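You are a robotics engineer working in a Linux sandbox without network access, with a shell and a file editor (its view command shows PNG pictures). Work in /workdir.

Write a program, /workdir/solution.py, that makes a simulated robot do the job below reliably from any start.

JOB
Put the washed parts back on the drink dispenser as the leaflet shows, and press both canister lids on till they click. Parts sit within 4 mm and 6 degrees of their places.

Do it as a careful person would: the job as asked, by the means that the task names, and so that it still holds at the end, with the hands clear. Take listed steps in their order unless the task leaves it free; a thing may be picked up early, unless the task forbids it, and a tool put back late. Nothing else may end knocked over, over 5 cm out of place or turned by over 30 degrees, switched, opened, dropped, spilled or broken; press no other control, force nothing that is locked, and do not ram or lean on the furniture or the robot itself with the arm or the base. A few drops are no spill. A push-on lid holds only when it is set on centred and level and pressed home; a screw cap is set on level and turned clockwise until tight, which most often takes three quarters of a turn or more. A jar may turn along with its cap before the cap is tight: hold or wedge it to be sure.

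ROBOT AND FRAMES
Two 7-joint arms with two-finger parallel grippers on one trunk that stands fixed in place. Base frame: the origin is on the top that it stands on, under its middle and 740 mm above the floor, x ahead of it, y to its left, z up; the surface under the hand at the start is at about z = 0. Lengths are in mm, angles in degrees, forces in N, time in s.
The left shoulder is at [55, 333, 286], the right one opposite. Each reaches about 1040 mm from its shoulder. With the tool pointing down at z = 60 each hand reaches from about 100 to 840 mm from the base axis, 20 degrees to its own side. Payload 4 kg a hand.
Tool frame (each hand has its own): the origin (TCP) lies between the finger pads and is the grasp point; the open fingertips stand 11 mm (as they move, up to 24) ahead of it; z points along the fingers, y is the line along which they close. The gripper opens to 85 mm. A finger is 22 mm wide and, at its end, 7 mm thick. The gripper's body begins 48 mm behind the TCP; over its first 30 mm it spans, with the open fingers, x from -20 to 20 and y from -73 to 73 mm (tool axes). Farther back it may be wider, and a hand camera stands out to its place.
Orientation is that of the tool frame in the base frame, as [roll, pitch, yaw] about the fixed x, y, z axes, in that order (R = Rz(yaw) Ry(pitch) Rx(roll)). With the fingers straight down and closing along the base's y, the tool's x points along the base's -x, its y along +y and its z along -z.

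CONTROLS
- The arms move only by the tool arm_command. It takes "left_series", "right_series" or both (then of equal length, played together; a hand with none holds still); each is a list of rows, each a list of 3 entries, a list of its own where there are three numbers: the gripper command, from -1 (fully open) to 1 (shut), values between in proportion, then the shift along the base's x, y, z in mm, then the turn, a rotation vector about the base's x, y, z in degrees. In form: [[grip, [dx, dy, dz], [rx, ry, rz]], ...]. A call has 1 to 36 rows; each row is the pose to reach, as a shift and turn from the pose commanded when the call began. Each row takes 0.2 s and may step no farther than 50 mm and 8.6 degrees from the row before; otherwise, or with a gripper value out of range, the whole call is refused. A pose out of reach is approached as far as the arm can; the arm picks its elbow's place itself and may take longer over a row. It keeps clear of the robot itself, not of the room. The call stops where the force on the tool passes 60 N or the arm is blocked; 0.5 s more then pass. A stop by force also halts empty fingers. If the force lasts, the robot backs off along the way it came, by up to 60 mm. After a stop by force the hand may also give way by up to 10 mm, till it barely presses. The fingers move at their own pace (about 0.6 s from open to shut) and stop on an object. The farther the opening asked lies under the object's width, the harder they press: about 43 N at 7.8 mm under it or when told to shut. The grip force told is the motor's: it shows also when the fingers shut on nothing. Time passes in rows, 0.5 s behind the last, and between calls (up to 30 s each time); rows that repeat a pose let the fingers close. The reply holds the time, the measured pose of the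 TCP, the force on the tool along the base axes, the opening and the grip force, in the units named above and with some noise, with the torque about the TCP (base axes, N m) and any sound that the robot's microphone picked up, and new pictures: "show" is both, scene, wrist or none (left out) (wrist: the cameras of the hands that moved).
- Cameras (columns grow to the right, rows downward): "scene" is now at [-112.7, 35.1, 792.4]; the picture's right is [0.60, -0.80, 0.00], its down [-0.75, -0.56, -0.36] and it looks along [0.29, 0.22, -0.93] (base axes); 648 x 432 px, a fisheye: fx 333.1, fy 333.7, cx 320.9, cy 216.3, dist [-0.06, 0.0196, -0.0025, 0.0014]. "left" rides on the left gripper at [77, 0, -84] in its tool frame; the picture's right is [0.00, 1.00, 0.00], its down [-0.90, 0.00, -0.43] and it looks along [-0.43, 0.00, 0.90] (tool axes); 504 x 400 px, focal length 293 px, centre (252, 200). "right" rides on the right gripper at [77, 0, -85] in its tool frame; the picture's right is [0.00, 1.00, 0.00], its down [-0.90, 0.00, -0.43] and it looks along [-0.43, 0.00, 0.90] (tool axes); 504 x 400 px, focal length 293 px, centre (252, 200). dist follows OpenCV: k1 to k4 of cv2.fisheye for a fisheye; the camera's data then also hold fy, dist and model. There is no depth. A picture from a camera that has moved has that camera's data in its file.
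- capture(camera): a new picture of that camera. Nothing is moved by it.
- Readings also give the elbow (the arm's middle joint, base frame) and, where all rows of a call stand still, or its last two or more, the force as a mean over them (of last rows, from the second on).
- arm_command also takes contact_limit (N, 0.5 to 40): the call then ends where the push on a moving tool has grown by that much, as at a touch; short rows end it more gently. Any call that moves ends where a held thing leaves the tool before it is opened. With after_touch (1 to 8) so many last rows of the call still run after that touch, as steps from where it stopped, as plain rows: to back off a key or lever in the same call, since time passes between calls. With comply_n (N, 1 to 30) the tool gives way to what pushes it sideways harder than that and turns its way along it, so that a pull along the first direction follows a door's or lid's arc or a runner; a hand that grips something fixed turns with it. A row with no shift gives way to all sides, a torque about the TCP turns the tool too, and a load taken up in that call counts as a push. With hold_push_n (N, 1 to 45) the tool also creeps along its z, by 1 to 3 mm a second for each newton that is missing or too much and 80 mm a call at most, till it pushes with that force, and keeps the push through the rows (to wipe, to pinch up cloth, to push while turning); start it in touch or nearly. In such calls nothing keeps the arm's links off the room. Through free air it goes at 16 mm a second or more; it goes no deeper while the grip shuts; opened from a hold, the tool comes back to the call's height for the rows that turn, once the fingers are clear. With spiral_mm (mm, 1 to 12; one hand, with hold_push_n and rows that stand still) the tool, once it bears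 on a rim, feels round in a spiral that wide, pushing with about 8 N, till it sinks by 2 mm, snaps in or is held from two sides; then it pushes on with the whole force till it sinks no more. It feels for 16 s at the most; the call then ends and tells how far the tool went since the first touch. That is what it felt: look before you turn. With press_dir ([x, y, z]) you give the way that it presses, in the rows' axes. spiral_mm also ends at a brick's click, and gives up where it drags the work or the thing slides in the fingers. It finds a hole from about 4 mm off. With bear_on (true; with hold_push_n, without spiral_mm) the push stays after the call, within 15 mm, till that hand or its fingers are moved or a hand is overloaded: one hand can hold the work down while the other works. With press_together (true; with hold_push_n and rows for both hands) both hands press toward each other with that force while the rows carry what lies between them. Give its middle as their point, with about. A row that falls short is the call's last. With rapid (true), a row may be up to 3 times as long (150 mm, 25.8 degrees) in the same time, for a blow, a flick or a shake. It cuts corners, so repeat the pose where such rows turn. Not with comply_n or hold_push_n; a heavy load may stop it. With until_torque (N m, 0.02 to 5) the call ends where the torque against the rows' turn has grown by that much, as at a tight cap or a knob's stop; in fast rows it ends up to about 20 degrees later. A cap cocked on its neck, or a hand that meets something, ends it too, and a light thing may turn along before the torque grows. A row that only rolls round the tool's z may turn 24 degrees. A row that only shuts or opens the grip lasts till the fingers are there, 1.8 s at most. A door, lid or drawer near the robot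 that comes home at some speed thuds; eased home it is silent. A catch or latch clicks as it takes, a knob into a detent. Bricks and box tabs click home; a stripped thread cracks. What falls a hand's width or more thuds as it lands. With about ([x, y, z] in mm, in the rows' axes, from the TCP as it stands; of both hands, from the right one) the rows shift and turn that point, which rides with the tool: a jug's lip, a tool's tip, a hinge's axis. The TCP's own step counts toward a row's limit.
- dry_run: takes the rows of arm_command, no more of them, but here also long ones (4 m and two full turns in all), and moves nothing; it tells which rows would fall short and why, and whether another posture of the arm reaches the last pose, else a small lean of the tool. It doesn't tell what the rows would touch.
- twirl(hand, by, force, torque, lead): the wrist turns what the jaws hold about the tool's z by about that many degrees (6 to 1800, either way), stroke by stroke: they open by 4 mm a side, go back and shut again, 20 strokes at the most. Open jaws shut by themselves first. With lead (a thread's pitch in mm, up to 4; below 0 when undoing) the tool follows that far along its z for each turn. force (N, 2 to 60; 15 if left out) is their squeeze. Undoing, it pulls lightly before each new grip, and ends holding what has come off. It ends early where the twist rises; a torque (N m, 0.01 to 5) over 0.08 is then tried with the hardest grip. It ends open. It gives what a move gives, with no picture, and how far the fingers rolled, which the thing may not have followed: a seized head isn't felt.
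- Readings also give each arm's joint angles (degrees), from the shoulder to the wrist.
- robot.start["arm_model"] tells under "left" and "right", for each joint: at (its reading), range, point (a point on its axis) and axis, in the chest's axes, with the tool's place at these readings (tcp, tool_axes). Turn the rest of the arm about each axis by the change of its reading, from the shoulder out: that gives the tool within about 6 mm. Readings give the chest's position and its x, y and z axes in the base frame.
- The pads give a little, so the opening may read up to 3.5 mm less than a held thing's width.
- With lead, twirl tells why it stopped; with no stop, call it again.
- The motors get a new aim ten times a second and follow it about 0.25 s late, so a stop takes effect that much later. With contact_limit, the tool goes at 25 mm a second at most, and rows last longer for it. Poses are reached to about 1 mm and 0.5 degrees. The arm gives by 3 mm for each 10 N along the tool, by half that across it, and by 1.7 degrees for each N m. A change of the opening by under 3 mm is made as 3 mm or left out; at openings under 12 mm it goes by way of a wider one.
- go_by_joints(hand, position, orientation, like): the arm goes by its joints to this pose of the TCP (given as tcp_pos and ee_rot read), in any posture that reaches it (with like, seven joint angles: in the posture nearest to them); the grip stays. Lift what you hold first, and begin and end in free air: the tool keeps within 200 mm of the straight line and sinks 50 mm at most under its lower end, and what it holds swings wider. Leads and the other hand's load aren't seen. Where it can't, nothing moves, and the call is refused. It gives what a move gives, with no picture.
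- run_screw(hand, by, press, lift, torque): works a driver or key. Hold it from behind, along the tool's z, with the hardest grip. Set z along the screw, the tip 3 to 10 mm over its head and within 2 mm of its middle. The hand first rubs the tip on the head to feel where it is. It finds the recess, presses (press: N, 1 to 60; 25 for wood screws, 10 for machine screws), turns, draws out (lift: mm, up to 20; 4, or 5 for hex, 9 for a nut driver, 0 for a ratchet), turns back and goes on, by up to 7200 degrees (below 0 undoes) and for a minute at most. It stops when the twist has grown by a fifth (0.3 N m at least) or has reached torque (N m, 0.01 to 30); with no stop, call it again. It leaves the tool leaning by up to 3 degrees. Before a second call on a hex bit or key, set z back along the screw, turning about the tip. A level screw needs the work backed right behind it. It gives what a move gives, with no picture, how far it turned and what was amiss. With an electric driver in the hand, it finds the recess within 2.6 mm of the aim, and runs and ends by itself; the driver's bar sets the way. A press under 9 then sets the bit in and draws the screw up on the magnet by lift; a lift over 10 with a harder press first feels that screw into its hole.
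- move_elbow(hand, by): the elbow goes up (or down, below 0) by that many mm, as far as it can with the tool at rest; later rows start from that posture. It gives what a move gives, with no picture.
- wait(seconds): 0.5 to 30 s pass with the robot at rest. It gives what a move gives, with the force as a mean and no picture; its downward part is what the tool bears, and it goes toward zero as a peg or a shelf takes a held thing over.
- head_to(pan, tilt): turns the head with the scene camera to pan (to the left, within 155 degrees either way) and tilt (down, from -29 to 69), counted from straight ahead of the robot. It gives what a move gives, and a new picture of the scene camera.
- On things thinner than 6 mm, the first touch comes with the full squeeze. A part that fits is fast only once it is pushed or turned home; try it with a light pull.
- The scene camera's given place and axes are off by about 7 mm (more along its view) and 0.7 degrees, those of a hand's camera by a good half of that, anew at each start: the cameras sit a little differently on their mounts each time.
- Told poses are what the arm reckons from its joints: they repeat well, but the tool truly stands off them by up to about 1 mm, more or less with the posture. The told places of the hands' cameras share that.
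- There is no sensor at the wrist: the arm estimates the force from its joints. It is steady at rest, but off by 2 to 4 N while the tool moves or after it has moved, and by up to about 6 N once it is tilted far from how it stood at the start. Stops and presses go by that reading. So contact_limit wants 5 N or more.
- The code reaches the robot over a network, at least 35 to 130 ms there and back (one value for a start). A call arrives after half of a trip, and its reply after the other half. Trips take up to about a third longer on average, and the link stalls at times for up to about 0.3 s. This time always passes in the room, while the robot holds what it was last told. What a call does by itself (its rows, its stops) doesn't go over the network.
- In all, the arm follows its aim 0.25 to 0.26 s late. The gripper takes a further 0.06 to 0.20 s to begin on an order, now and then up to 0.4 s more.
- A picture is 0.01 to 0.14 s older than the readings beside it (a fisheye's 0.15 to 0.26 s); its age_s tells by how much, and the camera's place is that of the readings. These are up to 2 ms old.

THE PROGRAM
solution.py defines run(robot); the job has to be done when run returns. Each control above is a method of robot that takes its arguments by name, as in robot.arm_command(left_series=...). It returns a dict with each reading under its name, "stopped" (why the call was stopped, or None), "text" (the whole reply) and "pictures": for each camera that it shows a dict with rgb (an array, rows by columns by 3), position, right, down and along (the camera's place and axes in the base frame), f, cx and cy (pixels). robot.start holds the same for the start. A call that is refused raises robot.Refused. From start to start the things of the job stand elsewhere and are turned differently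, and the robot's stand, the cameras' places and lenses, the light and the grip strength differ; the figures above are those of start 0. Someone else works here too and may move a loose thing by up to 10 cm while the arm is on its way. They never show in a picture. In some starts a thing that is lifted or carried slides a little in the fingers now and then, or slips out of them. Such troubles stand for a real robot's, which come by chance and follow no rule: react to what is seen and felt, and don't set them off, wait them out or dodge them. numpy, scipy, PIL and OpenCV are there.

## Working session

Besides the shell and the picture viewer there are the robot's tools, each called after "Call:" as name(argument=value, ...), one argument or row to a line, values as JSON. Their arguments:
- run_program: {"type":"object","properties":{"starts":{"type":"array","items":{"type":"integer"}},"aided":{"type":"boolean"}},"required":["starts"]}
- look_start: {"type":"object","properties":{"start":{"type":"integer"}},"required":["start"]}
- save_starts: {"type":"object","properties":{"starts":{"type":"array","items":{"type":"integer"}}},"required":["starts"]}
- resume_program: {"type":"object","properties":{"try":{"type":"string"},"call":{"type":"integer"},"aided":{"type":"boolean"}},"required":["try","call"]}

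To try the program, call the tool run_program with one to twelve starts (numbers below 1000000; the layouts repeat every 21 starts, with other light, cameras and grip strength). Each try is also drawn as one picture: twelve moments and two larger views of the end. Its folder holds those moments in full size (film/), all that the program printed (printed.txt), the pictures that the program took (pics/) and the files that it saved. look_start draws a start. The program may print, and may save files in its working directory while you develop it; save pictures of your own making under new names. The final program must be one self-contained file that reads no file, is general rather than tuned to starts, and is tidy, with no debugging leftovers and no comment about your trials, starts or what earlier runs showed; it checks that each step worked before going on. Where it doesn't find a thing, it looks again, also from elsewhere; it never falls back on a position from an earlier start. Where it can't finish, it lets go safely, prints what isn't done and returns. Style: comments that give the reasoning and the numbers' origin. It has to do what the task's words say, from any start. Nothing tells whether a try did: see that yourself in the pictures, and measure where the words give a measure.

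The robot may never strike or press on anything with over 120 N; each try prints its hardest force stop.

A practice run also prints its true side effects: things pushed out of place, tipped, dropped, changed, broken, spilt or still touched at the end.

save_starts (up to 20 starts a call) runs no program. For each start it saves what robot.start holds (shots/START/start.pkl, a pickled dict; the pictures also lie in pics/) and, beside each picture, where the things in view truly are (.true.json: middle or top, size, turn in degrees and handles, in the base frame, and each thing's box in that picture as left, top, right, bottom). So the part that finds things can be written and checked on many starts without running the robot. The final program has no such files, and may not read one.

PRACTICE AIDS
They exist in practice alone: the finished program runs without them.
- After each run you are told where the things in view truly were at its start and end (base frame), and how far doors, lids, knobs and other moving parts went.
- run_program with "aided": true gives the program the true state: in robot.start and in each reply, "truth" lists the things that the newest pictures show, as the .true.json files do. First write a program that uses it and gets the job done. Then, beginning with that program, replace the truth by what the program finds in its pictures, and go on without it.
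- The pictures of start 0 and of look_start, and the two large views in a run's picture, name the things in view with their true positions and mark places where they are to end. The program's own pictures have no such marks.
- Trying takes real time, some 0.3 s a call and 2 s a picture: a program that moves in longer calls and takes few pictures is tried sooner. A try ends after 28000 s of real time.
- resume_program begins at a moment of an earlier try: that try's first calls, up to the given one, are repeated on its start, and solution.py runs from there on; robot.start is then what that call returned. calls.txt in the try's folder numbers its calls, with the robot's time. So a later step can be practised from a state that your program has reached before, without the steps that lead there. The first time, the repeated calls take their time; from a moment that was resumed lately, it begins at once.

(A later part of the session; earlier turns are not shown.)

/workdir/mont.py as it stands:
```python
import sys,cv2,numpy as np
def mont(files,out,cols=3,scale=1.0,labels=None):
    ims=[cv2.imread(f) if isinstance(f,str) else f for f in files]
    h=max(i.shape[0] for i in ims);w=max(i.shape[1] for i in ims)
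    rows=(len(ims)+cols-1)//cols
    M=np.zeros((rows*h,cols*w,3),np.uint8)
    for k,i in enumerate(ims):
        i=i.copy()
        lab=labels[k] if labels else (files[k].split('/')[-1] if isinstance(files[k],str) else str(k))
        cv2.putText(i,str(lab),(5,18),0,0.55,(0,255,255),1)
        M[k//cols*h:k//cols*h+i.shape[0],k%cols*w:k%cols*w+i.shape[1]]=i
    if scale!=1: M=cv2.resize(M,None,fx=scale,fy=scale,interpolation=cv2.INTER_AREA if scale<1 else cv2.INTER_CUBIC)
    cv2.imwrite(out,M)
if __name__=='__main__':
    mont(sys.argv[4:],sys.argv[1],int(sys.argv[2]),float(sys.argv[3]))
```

View /workdir/v/m1.png

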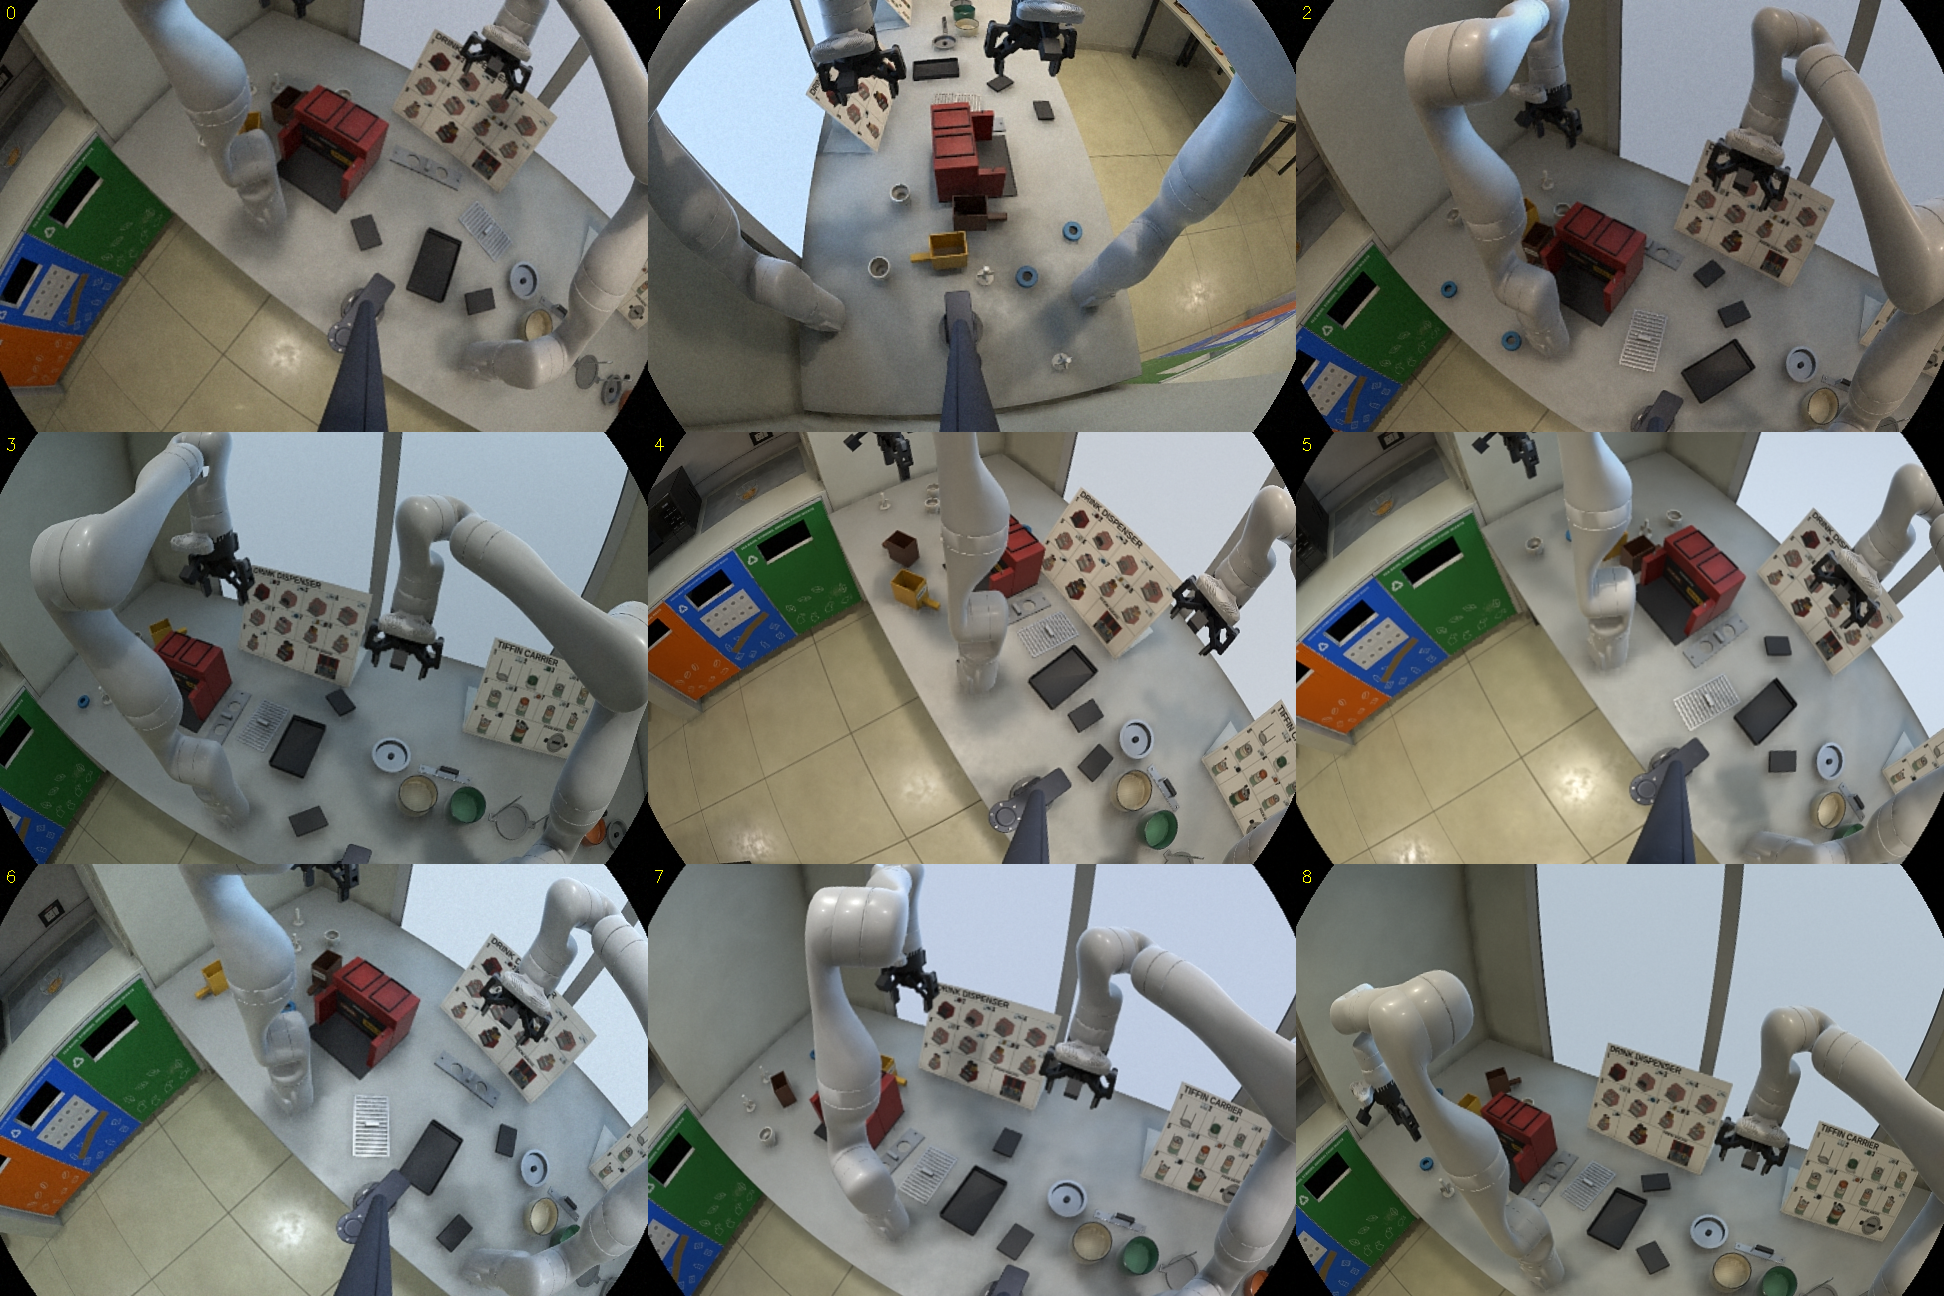

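View /workdir/v/m2.png

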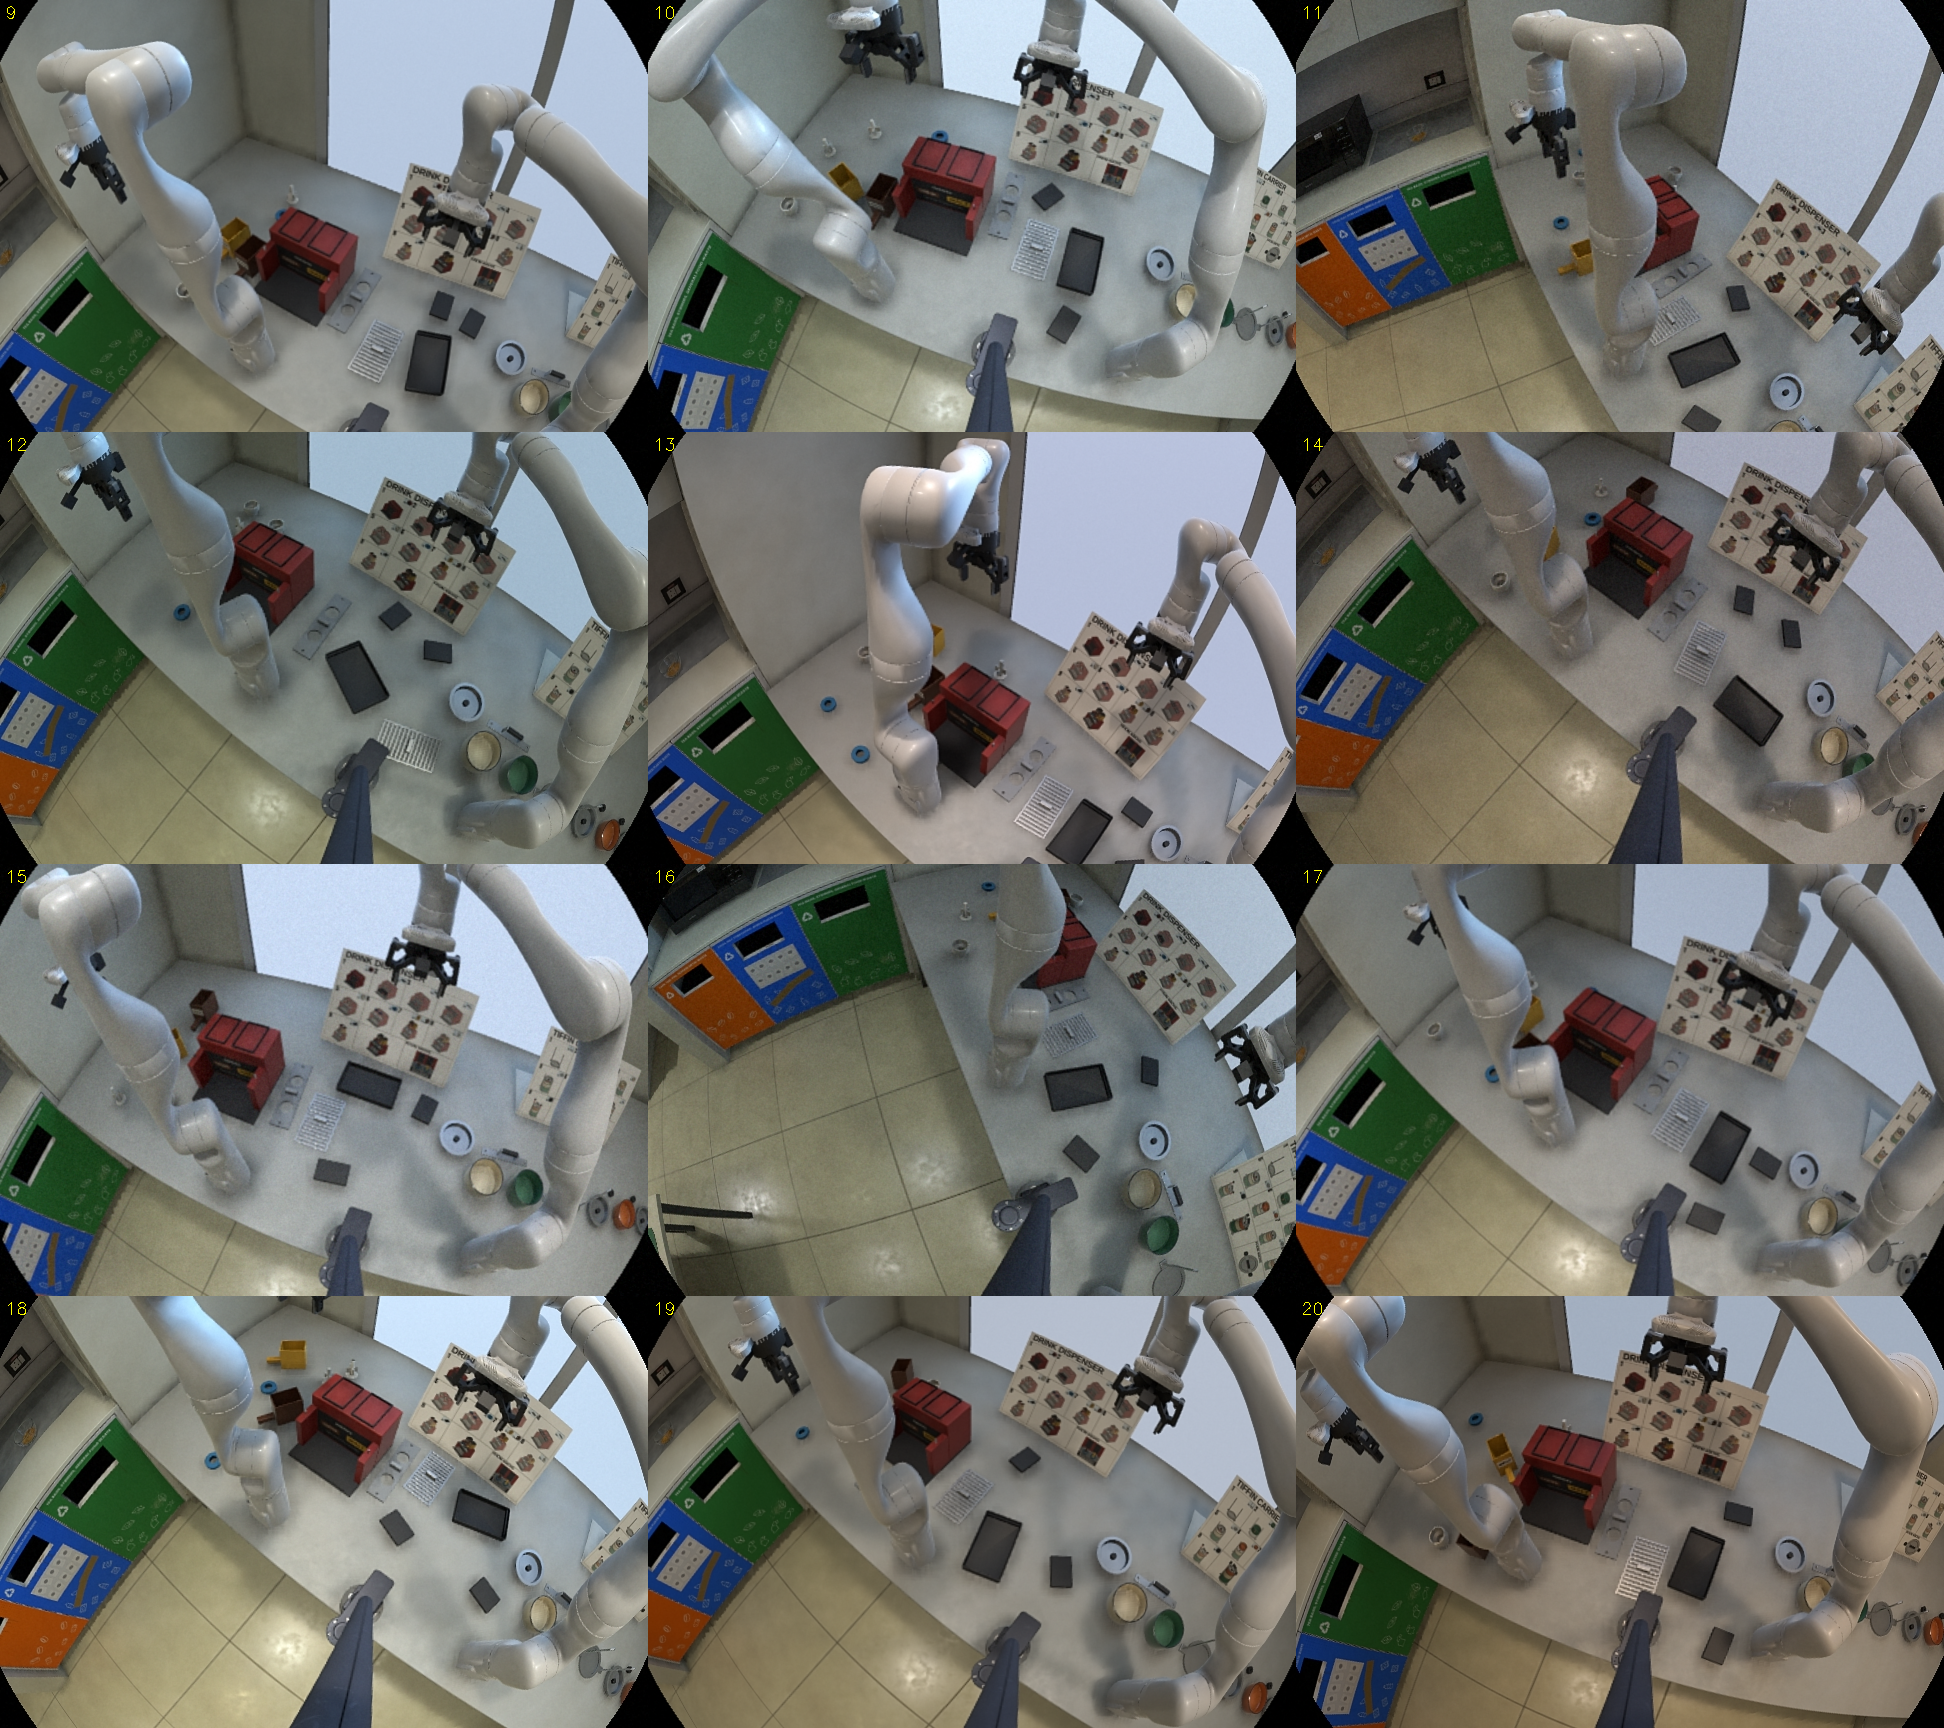

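```bash
cd /workdir; cat > explib.py <<'E'
import numpy as np, cv2, json, pickle, os, time
from scipy.spatial.transform import Rotation as Rot
def rpy(a): return Rot.from_euler('xyz',a,degrees=True).as_matrix()
def rz(a): return Rot.from_euler('z',a,degrees=True).as_matrix()
DOWN=np.diag([-1.,1,-1])
CAMP=np.array([77,0,-84.5])
CAMR=np.array([[0,1,0],[-0.902,0,-0.431],[-0.431,0,0.902]]).T  # columns right, down, along in tool
class X:
    def __init__(s,robot):
        s.r=robot; s.last=robot.start; s.cmd={}; s.g={'left':-1,'right':-1}; s.n=0
        for h in ('left','right'): s.sync(h)
    def sync(s,h): s.cmd[h]=(np.array(s.last[h+'_tcp_pos']),rpy(s.last[h+'_ee_rot']))
    def move(s,h,p,R,g=None,step=45,**kw):
        if g is not None: s.g[h]=g
        p0,R0=s.cmd[h]; d=np.array(p,float)-p0; rv=Rot.from_matrix(R@R0.T).as_rotvec(degrees=True)
        n=int(max(1,np.ceil(max(np.linalg.norm(d)/step,np.linalg.norm(rv)/8))))
        rows=[[s.g[h],(d*k/n).tolist(),(rv*k/n).tolist()] for k in range(1,n+1)]
        rows.append(rows[-1])
        s.last=s.r.arm_command(**{h+'_series':rows},show='none',**kw)
        s.cmd[h]=(np.array(p,float),R)
        e=np.linalg.norm(np.array(s.last[h+'_tcp_pos'])-p)
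        if s.last['stopped'] or e>3: print('move',h,p,'err',e,s.last['text'])
        return s.last
    def look(s,h,campos,target,up=None,name=None):
        a=np.array(target,float)-campos; a/=np.linalg.norm(a)
        dn=np.array([1.,0,0.5] if up is None else up,float); dn-=a*(a@dn); dn/=np.linalg.norm(dn)
        C=np.array([np.cross(dn,a),dn,a]).T
        R=Rot.from_matrix(C@CAMR.T).as_matrix()
        s.move(h,np.array(campos)-R@CAMP,R)
        return s.snap(h,name)
    def snap(s,h,name=None):
        r=s.r.capture(camera=h); pic=r['pictures'][h]
        s.n+=1
        pickle.dump({'pic':pic,'r':{k:v for k,v in r.items() if k!='pictures'}},open(f'p{s.n:03d}_{name or h}.pkl','wb'))
        return pic
E
cat explib.py > solution.py; cat >> solution.py <<'E'
def run(robot):
    x=X(robot)
    print(os.getcwd(), os.listdir('.'))
    print([m for m in dir(robot) if not m.startswith('_')])
    print(robot.start.get('truth'))
    yaw=np.radians(-96); u=np.array([np.cos(yaw),np.sin(yaw),0]); back=np.array([-u[1],u[0],0])
    c0=np.array([625,37,0.])-back*96
    up=back*np.cos(np.radians(63))+np.array([0,0,np.sin(np.radians(63))])
    nrm=np.cross(u,up)
    print(u,back,nrm)
    x.move('left',[200,600,450],DOWN)
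    for v,d in ((150,330),(215,185),(140,185),(70,185)):
        for a in ((0,) if d>300 else (-140,-50,50,140)):
            t=c0+u*a+up*v
            x.look('right',t+nrm*d,t,up=up,name='leaf')
    print(x.last['text'])
E
```

```text
(no output)
```

Call:
run_program(
  starts=[0],
  aided=true,
)

```text
start 0: the program ran to its end; ended at 24 s after 27 calls; force stops 0; side effects: none; picture: runs/004_start0/film.png
truly, at the start (base frame, mm): drip pan middle [199.0, -92.0, 12.0], turned 12.0 degrees; cup grid middle [376.0, -175.0, 11.0], turned -105.0 degrees; bowl bridge middle [435.0, 66.0, 13.0], turned 101.0 degrees; mixing funnel middle [475.0, 389.0, 23.0], turned -139.0 degrees; steam hood middle [229.0, 833.0, 10.0], turned -103.0 degrees; cocoa canister middle [366.0, 490.0, 45.0], turned 93.0 degrees; powder rotor middle [349.0, 664.0, 37.0], turned 2.0 degrees; mixing funnel middle [121.0, 616.0, 23.0], turned -30.0 degrees; steam hood middle [258.0, 656.0, 10.0], turned -124.0 degrees; malt canister middle [185.0, 498.0, 45.0], turned -52.0 degrees; powder rotor middle [407.0, 593.0, 37.0], turned 117.0 degrees; canister lid middle [165.0, 101.0, 10.0], turned -37.0 degrees; canister lid middle [189.0, -250.0, 10.0], turned 43.0 degrees; leaflet middle [625.0, 37.0, 133.0], turned -96.0 degrees; drink dispenser middle [270.0, 300.0, 87.0], turned -90.0 degrees
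truly, at the end (base frame, mm): drip pan middle [199.0, -92.0, 12.0], turned 12.0 degrees; cup grid middle [376.0, -175.0, 11.0], turned -105.0 degrees; bowl bridge middle [435.0, 66.0, 13.0], turned 101.0 degrees; mixing funnel middle [475.0, 389.0, 23.0], turned -139.0 degrees; steam hood middle [229.0, 833.0, 10.0], turned -103.0 degrees; cocoa canister middle [366.0, 490.0, 45.0], turned 93.0 degrees; powder rotor middle [349.0, 664.0, 37.0], turned 2.0 degrees; mixing funnel middle [121.0, 616.0, 23.0], turned -30.0 degrees; steam hood middle [258.0, 656.0, 10.0], turned -124.0 degrees; malt canister middle [185.0, 498.0, 45.0], turned -52.0 degrees; powder rotor middle [407.0, 593.0, 37.0], turned 117.0 degrees; canister lid middle [165.0, 101.0, 10.0], turned -37.0 degrees; canister lid middle [189.0, -250.0, 10.0], turned 43.0 degrees; leaflet middle [625.0, 37.0, 133.0], turned -96.0 degrees; tiffin lid middle [315.0, -348.0, 10.0], turned -90.0 degrees; drink dispenser middle [270.0, 300.0, 87.0], turned -90.0 degrees
 [54.0, 54.0, 46.0], 'yaw': -139.0, 'tilt': 0, 'foot_top_z': [0.0, 46.0]}, {'name': 'steam hood', 'centre': [229.0, 833.0, 10.0], 'size': [54.0, 54.0, 20.0], 'yaw': -103.0, 'tilt': 0, 'foot_top_z': [0.0, 20.0]}, {'name': 'cocoa canister', 'centre': [366.0, 490.0, 45.0], 'size': [58.0, 138.0, 90.0], 'yaw': 93.0, 'tilt': 0, 'foot_top_z': [0.0, 90.0]}, {'name': 'powder rotor', 'centre': [349.0, 664.0, 37.0], 'size': [42.0, 42.0, 73.0], 'yaw': 2.0, 'tilt': 0, 'foot_top_z': [0.0, 73.0]}, {'name': 'mixing funnel', 'centre': [121.0, 616.0, 23.0], 'size': [54.0, 54.0, 46.0], 'yaw': -30.0, 'tilt': 0, 'foot_top_z': [0.0, 46.0]}, {'name': 'steam hood', 'centre': [258.0, 656.0, 10.0], 'size': [54.0, 54.0, 20.0], 'yaw': -124.0, 'tilt': 0, 'foot_top_z': [0.0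, 20.0]}, {'name': 'malt canister', 'centre': [185.0, 498.0, 45.0], 'size': [58.0, 138.0, 90.0], 'yaw': -52.0, 'tilt': 0, 'foot_top_z': [0.0, 90.0]}, {'name': 'powder rotor', 'centre': [407.0, 593.0, 37.0], 'size': [42.0, 42.0, 73.0], 'yaw': 117.0, 'tilt': 0, 'foot_top_z': [0.0, 73.0]}, {'name': 'canister lid', 'centre': [165.0, 101.0, 10.0], 'size': [58.0, 84.0, 19.0], 'yaw': -37.0, 'tilt': 0, 'foot_top_z': [0.0, 19.0]}, {'name': 'canister lid', 'centre': [189.0, -250.0, 10.0], 'size': [58.0, 84.0, 19.0], 'yaw': 43.0, 'tilt': 0, 'foot_top_z': [0.0, 19.0]}, {'name': 'leaflet', 'centre': [625.0, 37.0, 133.0], 'size': [420.0, 193.0, 265.0], 'yaw': -96.0, 'tilt': 0, 'foot_top_z': [0.0, 265.0]}, {'name': 'drink dispenser', 'centre': [270.0, 300.0, 87.0], 'size': [216.0, 218.0, 173.0], 'yaw': -90.0, 'tilt': 0, 'foot_top_z': [0.0, 173.0]}]
[-0.10452846 -0.9945219   0.        ] [ 0.9945219  -0.10452846  0.        ] [-0.8861255   0.09313554  0.4539905 ]
time: 24.2
left_tcp_pos: [199.9, 599.8, 449.8]
left_ee_rot: [-180.0, 0.0, -180.0]
left_wrist_force: [0.5, 0.0, 0.2]
left_torque: [-0.02, 0.07, -0.13]
left_gripper_width: 85.2
left_grasp_force: 0.1
left_joint angles: [-69.9, -0.6, -6.9, 80.9, -0.1, 99.7, -117.0]
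left_elbow: [53.1, 327.0, 707.1]
right_tcp_pos: [493.8, -90.5, 126.0]
right_ee_rot: [179.8, 37.5, 174.1]
right_wrist_force: [-0.6, -1.5, -1.3]
right_torque: [0.13, -0.14, 0.19]
right_gripper_width: 85.2
right_grasp_force: 0.0
right_joint angles: [76.6, 35.3, 42.6, 123.3, 53.0, 6.3, 77.4]
right_elbow: [123.9, -92.1, 626.9]
right joints allow a turn about the tool's z of: [360.0, -120.0]
chest position: [-0.1, 0.1, 285.9]
chest axes: [[1.0, -0.0001, 0.0], [0.0001, 1.0, 0.0], [0.0, 0.0, 1.0]]
head pan, tilt: [36.7, 68.8]
```

```bash
cd /workdir; ls -R runs/004_start0 | head -80; head -c 1500 runs/004_start0/printed.txt; cat runs/004_start0/calls.txt | head; ls
```

```text
runs/004_start0:
calls.txt
film
film.png
p001_leaf.pkl
p002_leaf.pkl
p003_leaf.pkl
p004_leaf.pkl
p005_leaf.pkl
p006_leaf.pkl
p007_leaf.pkl
p008_leaf.pkl
p009_leaf.pkl
p010_leaf.pkl
p011_leaf.pkl
p012_leaf.pkl
p013_leaf.pkl
pics
printed.txt
solution.py

runs/004_start0/film:
00_0s.png
01_0s.png
02_6s.png
03_6s.png
04_6s.png
05_13s.png
06_13s.png
07_20s.png
08_20s.png
09_20s.png
10_24s.png
11_24s.png

runs/004_start0/pics:
000_left.json
000_left.png
000_right.json
000_right.png
000_scene.json
000_scene.png
003_right.json
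003_right.png
006_right.json
006_right.png
008_right.json
008_right.png
010_right.json
010_right.png
012_right.json
012_right.png
015_right.json
015_right.png
017_right.json
017_right.png
019_right.json
019_right.png
021_right.json
021_right.png
024_right.json
024_right.png
026_right.json
026_right.png
028_right.json
028_right.png
030_right.json
030_right.png
/workdir/runs/004_start0 ['.link', 'solution.py', 'printed.txt', 'pics']
['Refused', 'start']
[{'name': 'drip pan', 'centre': [199.0, -92.0, 12.0], 'size': [172.0, 102.0, 24.0], 'yaw': 12.0, 'tilt': 0, 'foot_top_z': [0.0, 24.0]}, {'name': 'cup grid', 'centre': [376.0, -175.0, 11.0], 'size': [162.0, 92.0, 21.0], 'yaw': -105.0, 'tilt': 0, 'foot_top_z': [0.0, 21.0]}, {'name': 'bowl bridge', 'centre': [435.0, 66.0, 13.0], 'size': [216.0, 56.0, 26.0], 'yaw': 101.0, 'tilt': 0, 'foot_top_z': [0.0, 26.0]}, {'name': 'mixing funnel', 'centre': [475.0, 389.0, 23.0], 'size': [54.0, 54.0, 46.0], 'yaw': -139.0, 'tilt': 0, 'foot_top_z': [0.0, 46.0]}, {'name': 'steam hood', 'centre': [229.0, 833.0, 10.0], 'size': [54.0, 54.0, 20.0], 'yaw': -103.0, 'tilt': 0, 'foot_top_z': [0.0, 20.0]}, {'name': 'cocoa canister', 'centre': [366.0, 490.0, 45.0], 'size': [58.0, 138.0, 90.0], 'yaw': 93.0, 'tilt': 0, 'foot_top_z': [0.0, 90.0]}, {'name': 'powder rotor', 'centre': [349.0, 664.0, 37.0], 'size': [42.0, 42.0, 73.0], 'yaw': 2.0, 'tilt': 0, 'foot_top_z': [0.0, 73.0]}, {'name': 'mixing funnel', 'centre': [121.0, 616.0, 23.0], 'size': [54.0, 54.0, 46.0], 'yaw': -30.0, 'tilt': 0, 'foot_top_z': [0.0, 46.0]}, {'name': 'steam hood', 'centre': [258.0, 656.0, 10.0], 'size': [54.0, 54.0, 20.0], 'yaw': -124.0, 'tilt': 0, 'foot_top_z': [0.0, 20.0]}, {'name': 'malt canister', 'centre': [185.0, 498.0, 45.0], 'size': [58.0, 138.0, 90.0], 'yaw': -52.0, 'tilt':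 0, 'foot_top_z': [0.0, 90.0]}, {'name': 'powder rotor', 'c1 1.8 s arm_command
2 3.7 s arm_command
3 3.8 s capture
4 5.7 s arm_command
5 5.8 s capture
6 7.2 s arm_command
7 7.4 s capture
8 8.8 s arm_command
9 8.9 s capture
10 10.2 s arm_command
explib.py
mont.py
pics
runs
shots
solution.py
start0
v
```

```bash
cd /workdir; python3 -c "
import cv2,glob
from mont import mont
f=sorted(glob.glob('runs/004_start0/pics/0*_right.png'))[1:]
ims=[cv2.rotate(cv2.imread(x),cv2.ROTATE_180) for x in f]
cv2.imwrite('v/a.png',cv2.resize(ims[0],None,fx=3,fy=3,interpolation=cv2.INTER_CUBIC))
mont(ims[1:],'v/b.png',4,1)
"
```

```text
(no output)
```

View /workdir/v/a.png

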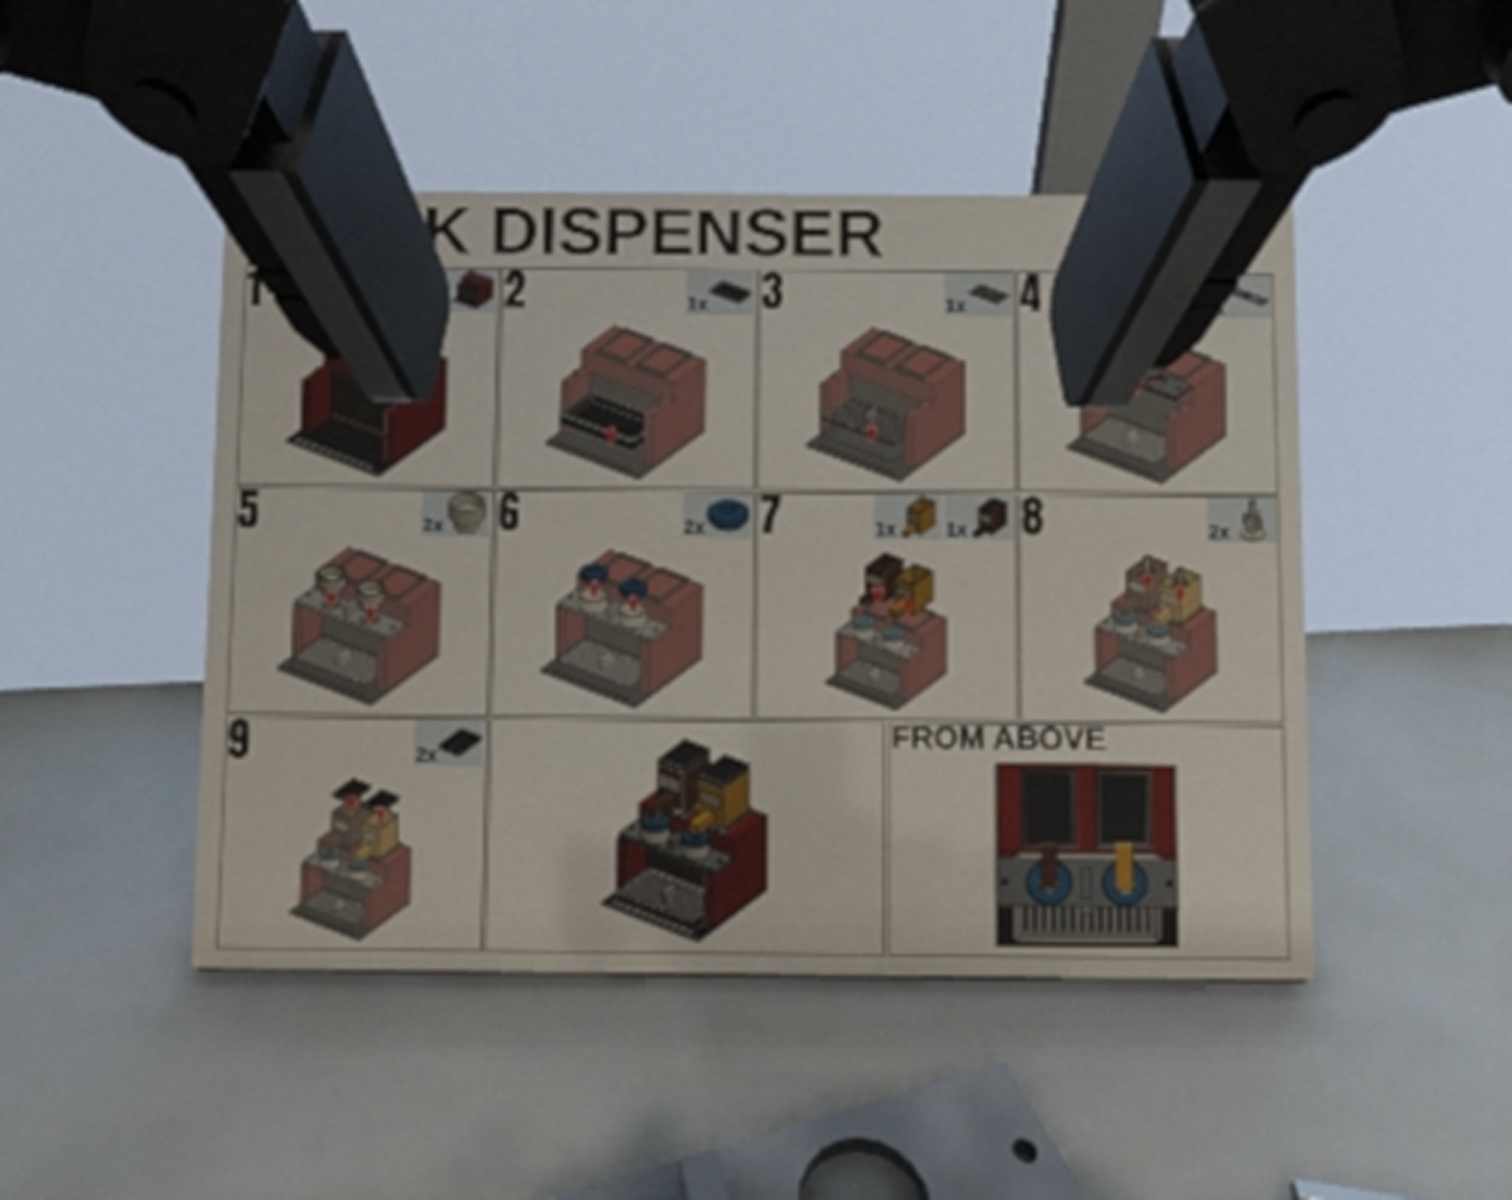

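View /workdir/v/b.png

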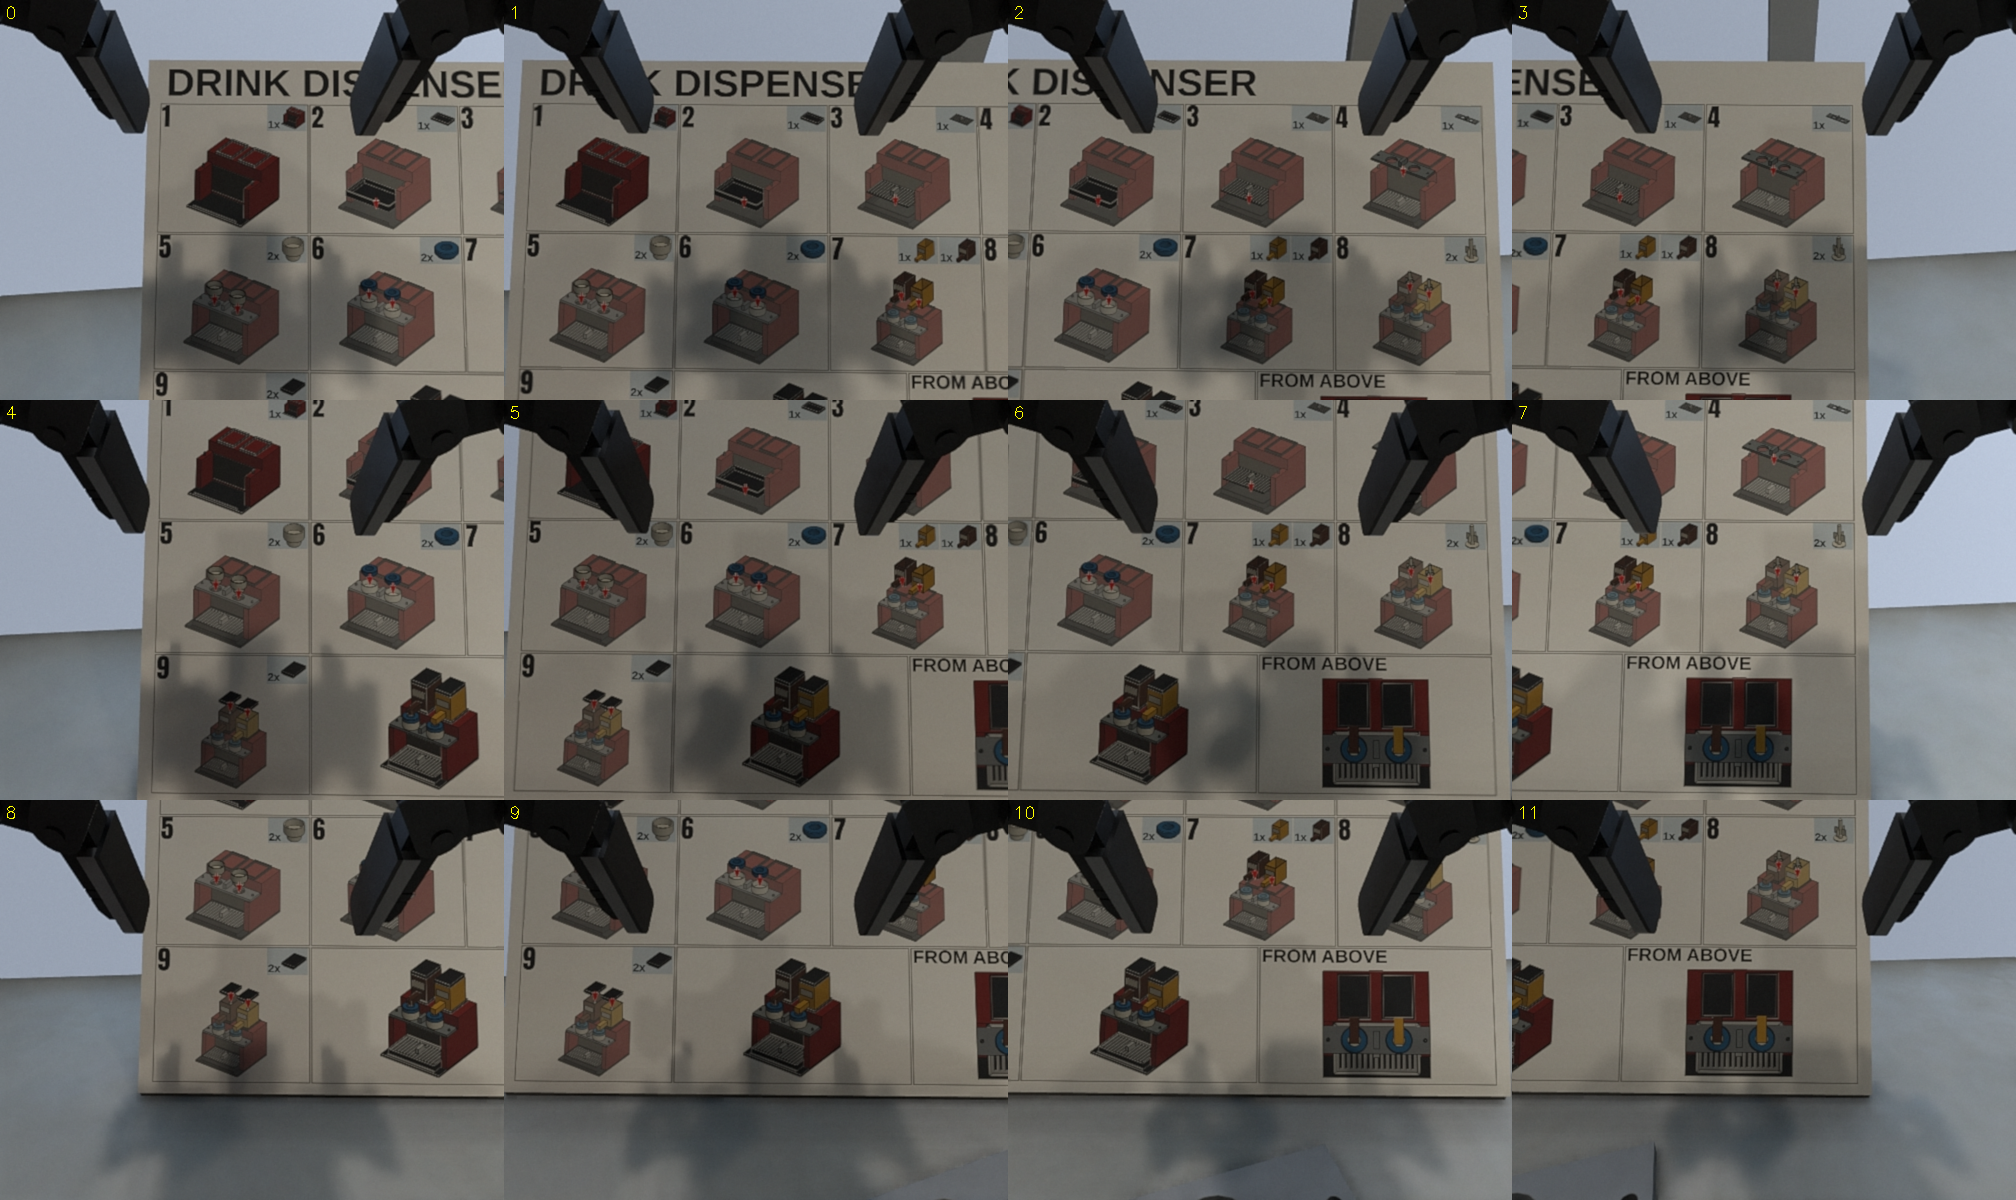

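```bash
cd /workdir; python3 -c "
import cv2,glob,numpy as np
from mont import mont
f=sorted(glob.glob('runs/004_start0/pics/0*_right.png'))[1:]
ims=[cv2.rotate(cv2.imread(x),cv2.ROTATE_180) for x in f][1:]
def c(i,x,y,w=150,h=135):
    a=ims[i][y:y+h,x:x+w].astype(float); a=np.clip((a/170)**0.7*255,0,255).astype(np.uint8)
    return cv2.resize(a,None,fx=4,fy=4,interpolation=cv2.INTER_CUBIC)
mont([c(1,175,103),c(2,175,103),c(3,210,103),c(8,155,15),c(9,175,15),c(11,60,15),c(10,330,15),c(9,20,148),c(10,60,148),c(11,160,148)],'v/b.png',3,1)
"
cat explib.py > solution.py; cat >> solution.py <<'E'
def run(robot):
    x=X(robot)
    T=robot.start['truth']
    x.move('left',[200,600,450],DOWN)
    def orbit(h,c,d,dirs,name):
        for k,(az,el) in enumerate(dirs):
            v=np.array([np.cos(np.radians(az))*np.cos(np.radians(el)),np.sin(np.radians(az))*np.cos(np.radians(el)),np.sin(np.radians(el))])
            x.look(h,c+v*d,c,name=name)
    D=[(180,89.9),(180,50),(120,55),(240,55),(0,70)]
    for t in T:
        n=t['name'].replace(' ','_'); c=np.array(t['centre'])
        if c[1]<200 and n!='leaflet':
            p,R=x.cmd['right']; x.move('right',[p[0],p[1],300],R)
            orbit('right',c,215 if c[1]<0 or n=='bowl_bridge' else 200,D if c[1]<0 else [D[0],D[1],D[3],D[4]],n)
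    p,R=x.cmd['right']; x.move('right',[p[0],p[1],300],R)
    x.move('right',[350,-300,400],DOWN)
    x.move('left',[300,400,400],DOWN)
    orbit('left',np.array([300,300,130.]),300,[(180,89.9),(0,70),(90,55),(270,55)],'disp')
    x.move('left',[300,300,400],DOWN)
    x.move('left',[300,600,400],DOWN)
    for t in T:
        n=t['name'].replace(' ','_'); c=np.array(t['centre'])
        if c[1]>450 and c[0]>180:
            p,R=x.cmd['left']; x.move('left',[p[0],p[1],300],R)
            orbit('left',c+[0,0,10],230 if 'can' in n else 200,[(180,89.9),(180,65),(90,55),(0,65)],n)
    x.move('left',[300,700,400],DOWN)
    x.move('right',[200,0,400],DOWN)
    x.look('right',np.array([60,100,330.]),np.array([270,300,90.]),up=[1,1,1],name='disp')
    x.look('right',np.array([120,200,380.]),np.array([270,300,90.]),up=[1,1,1],name='disp')
E
```

```text
(no output)
```

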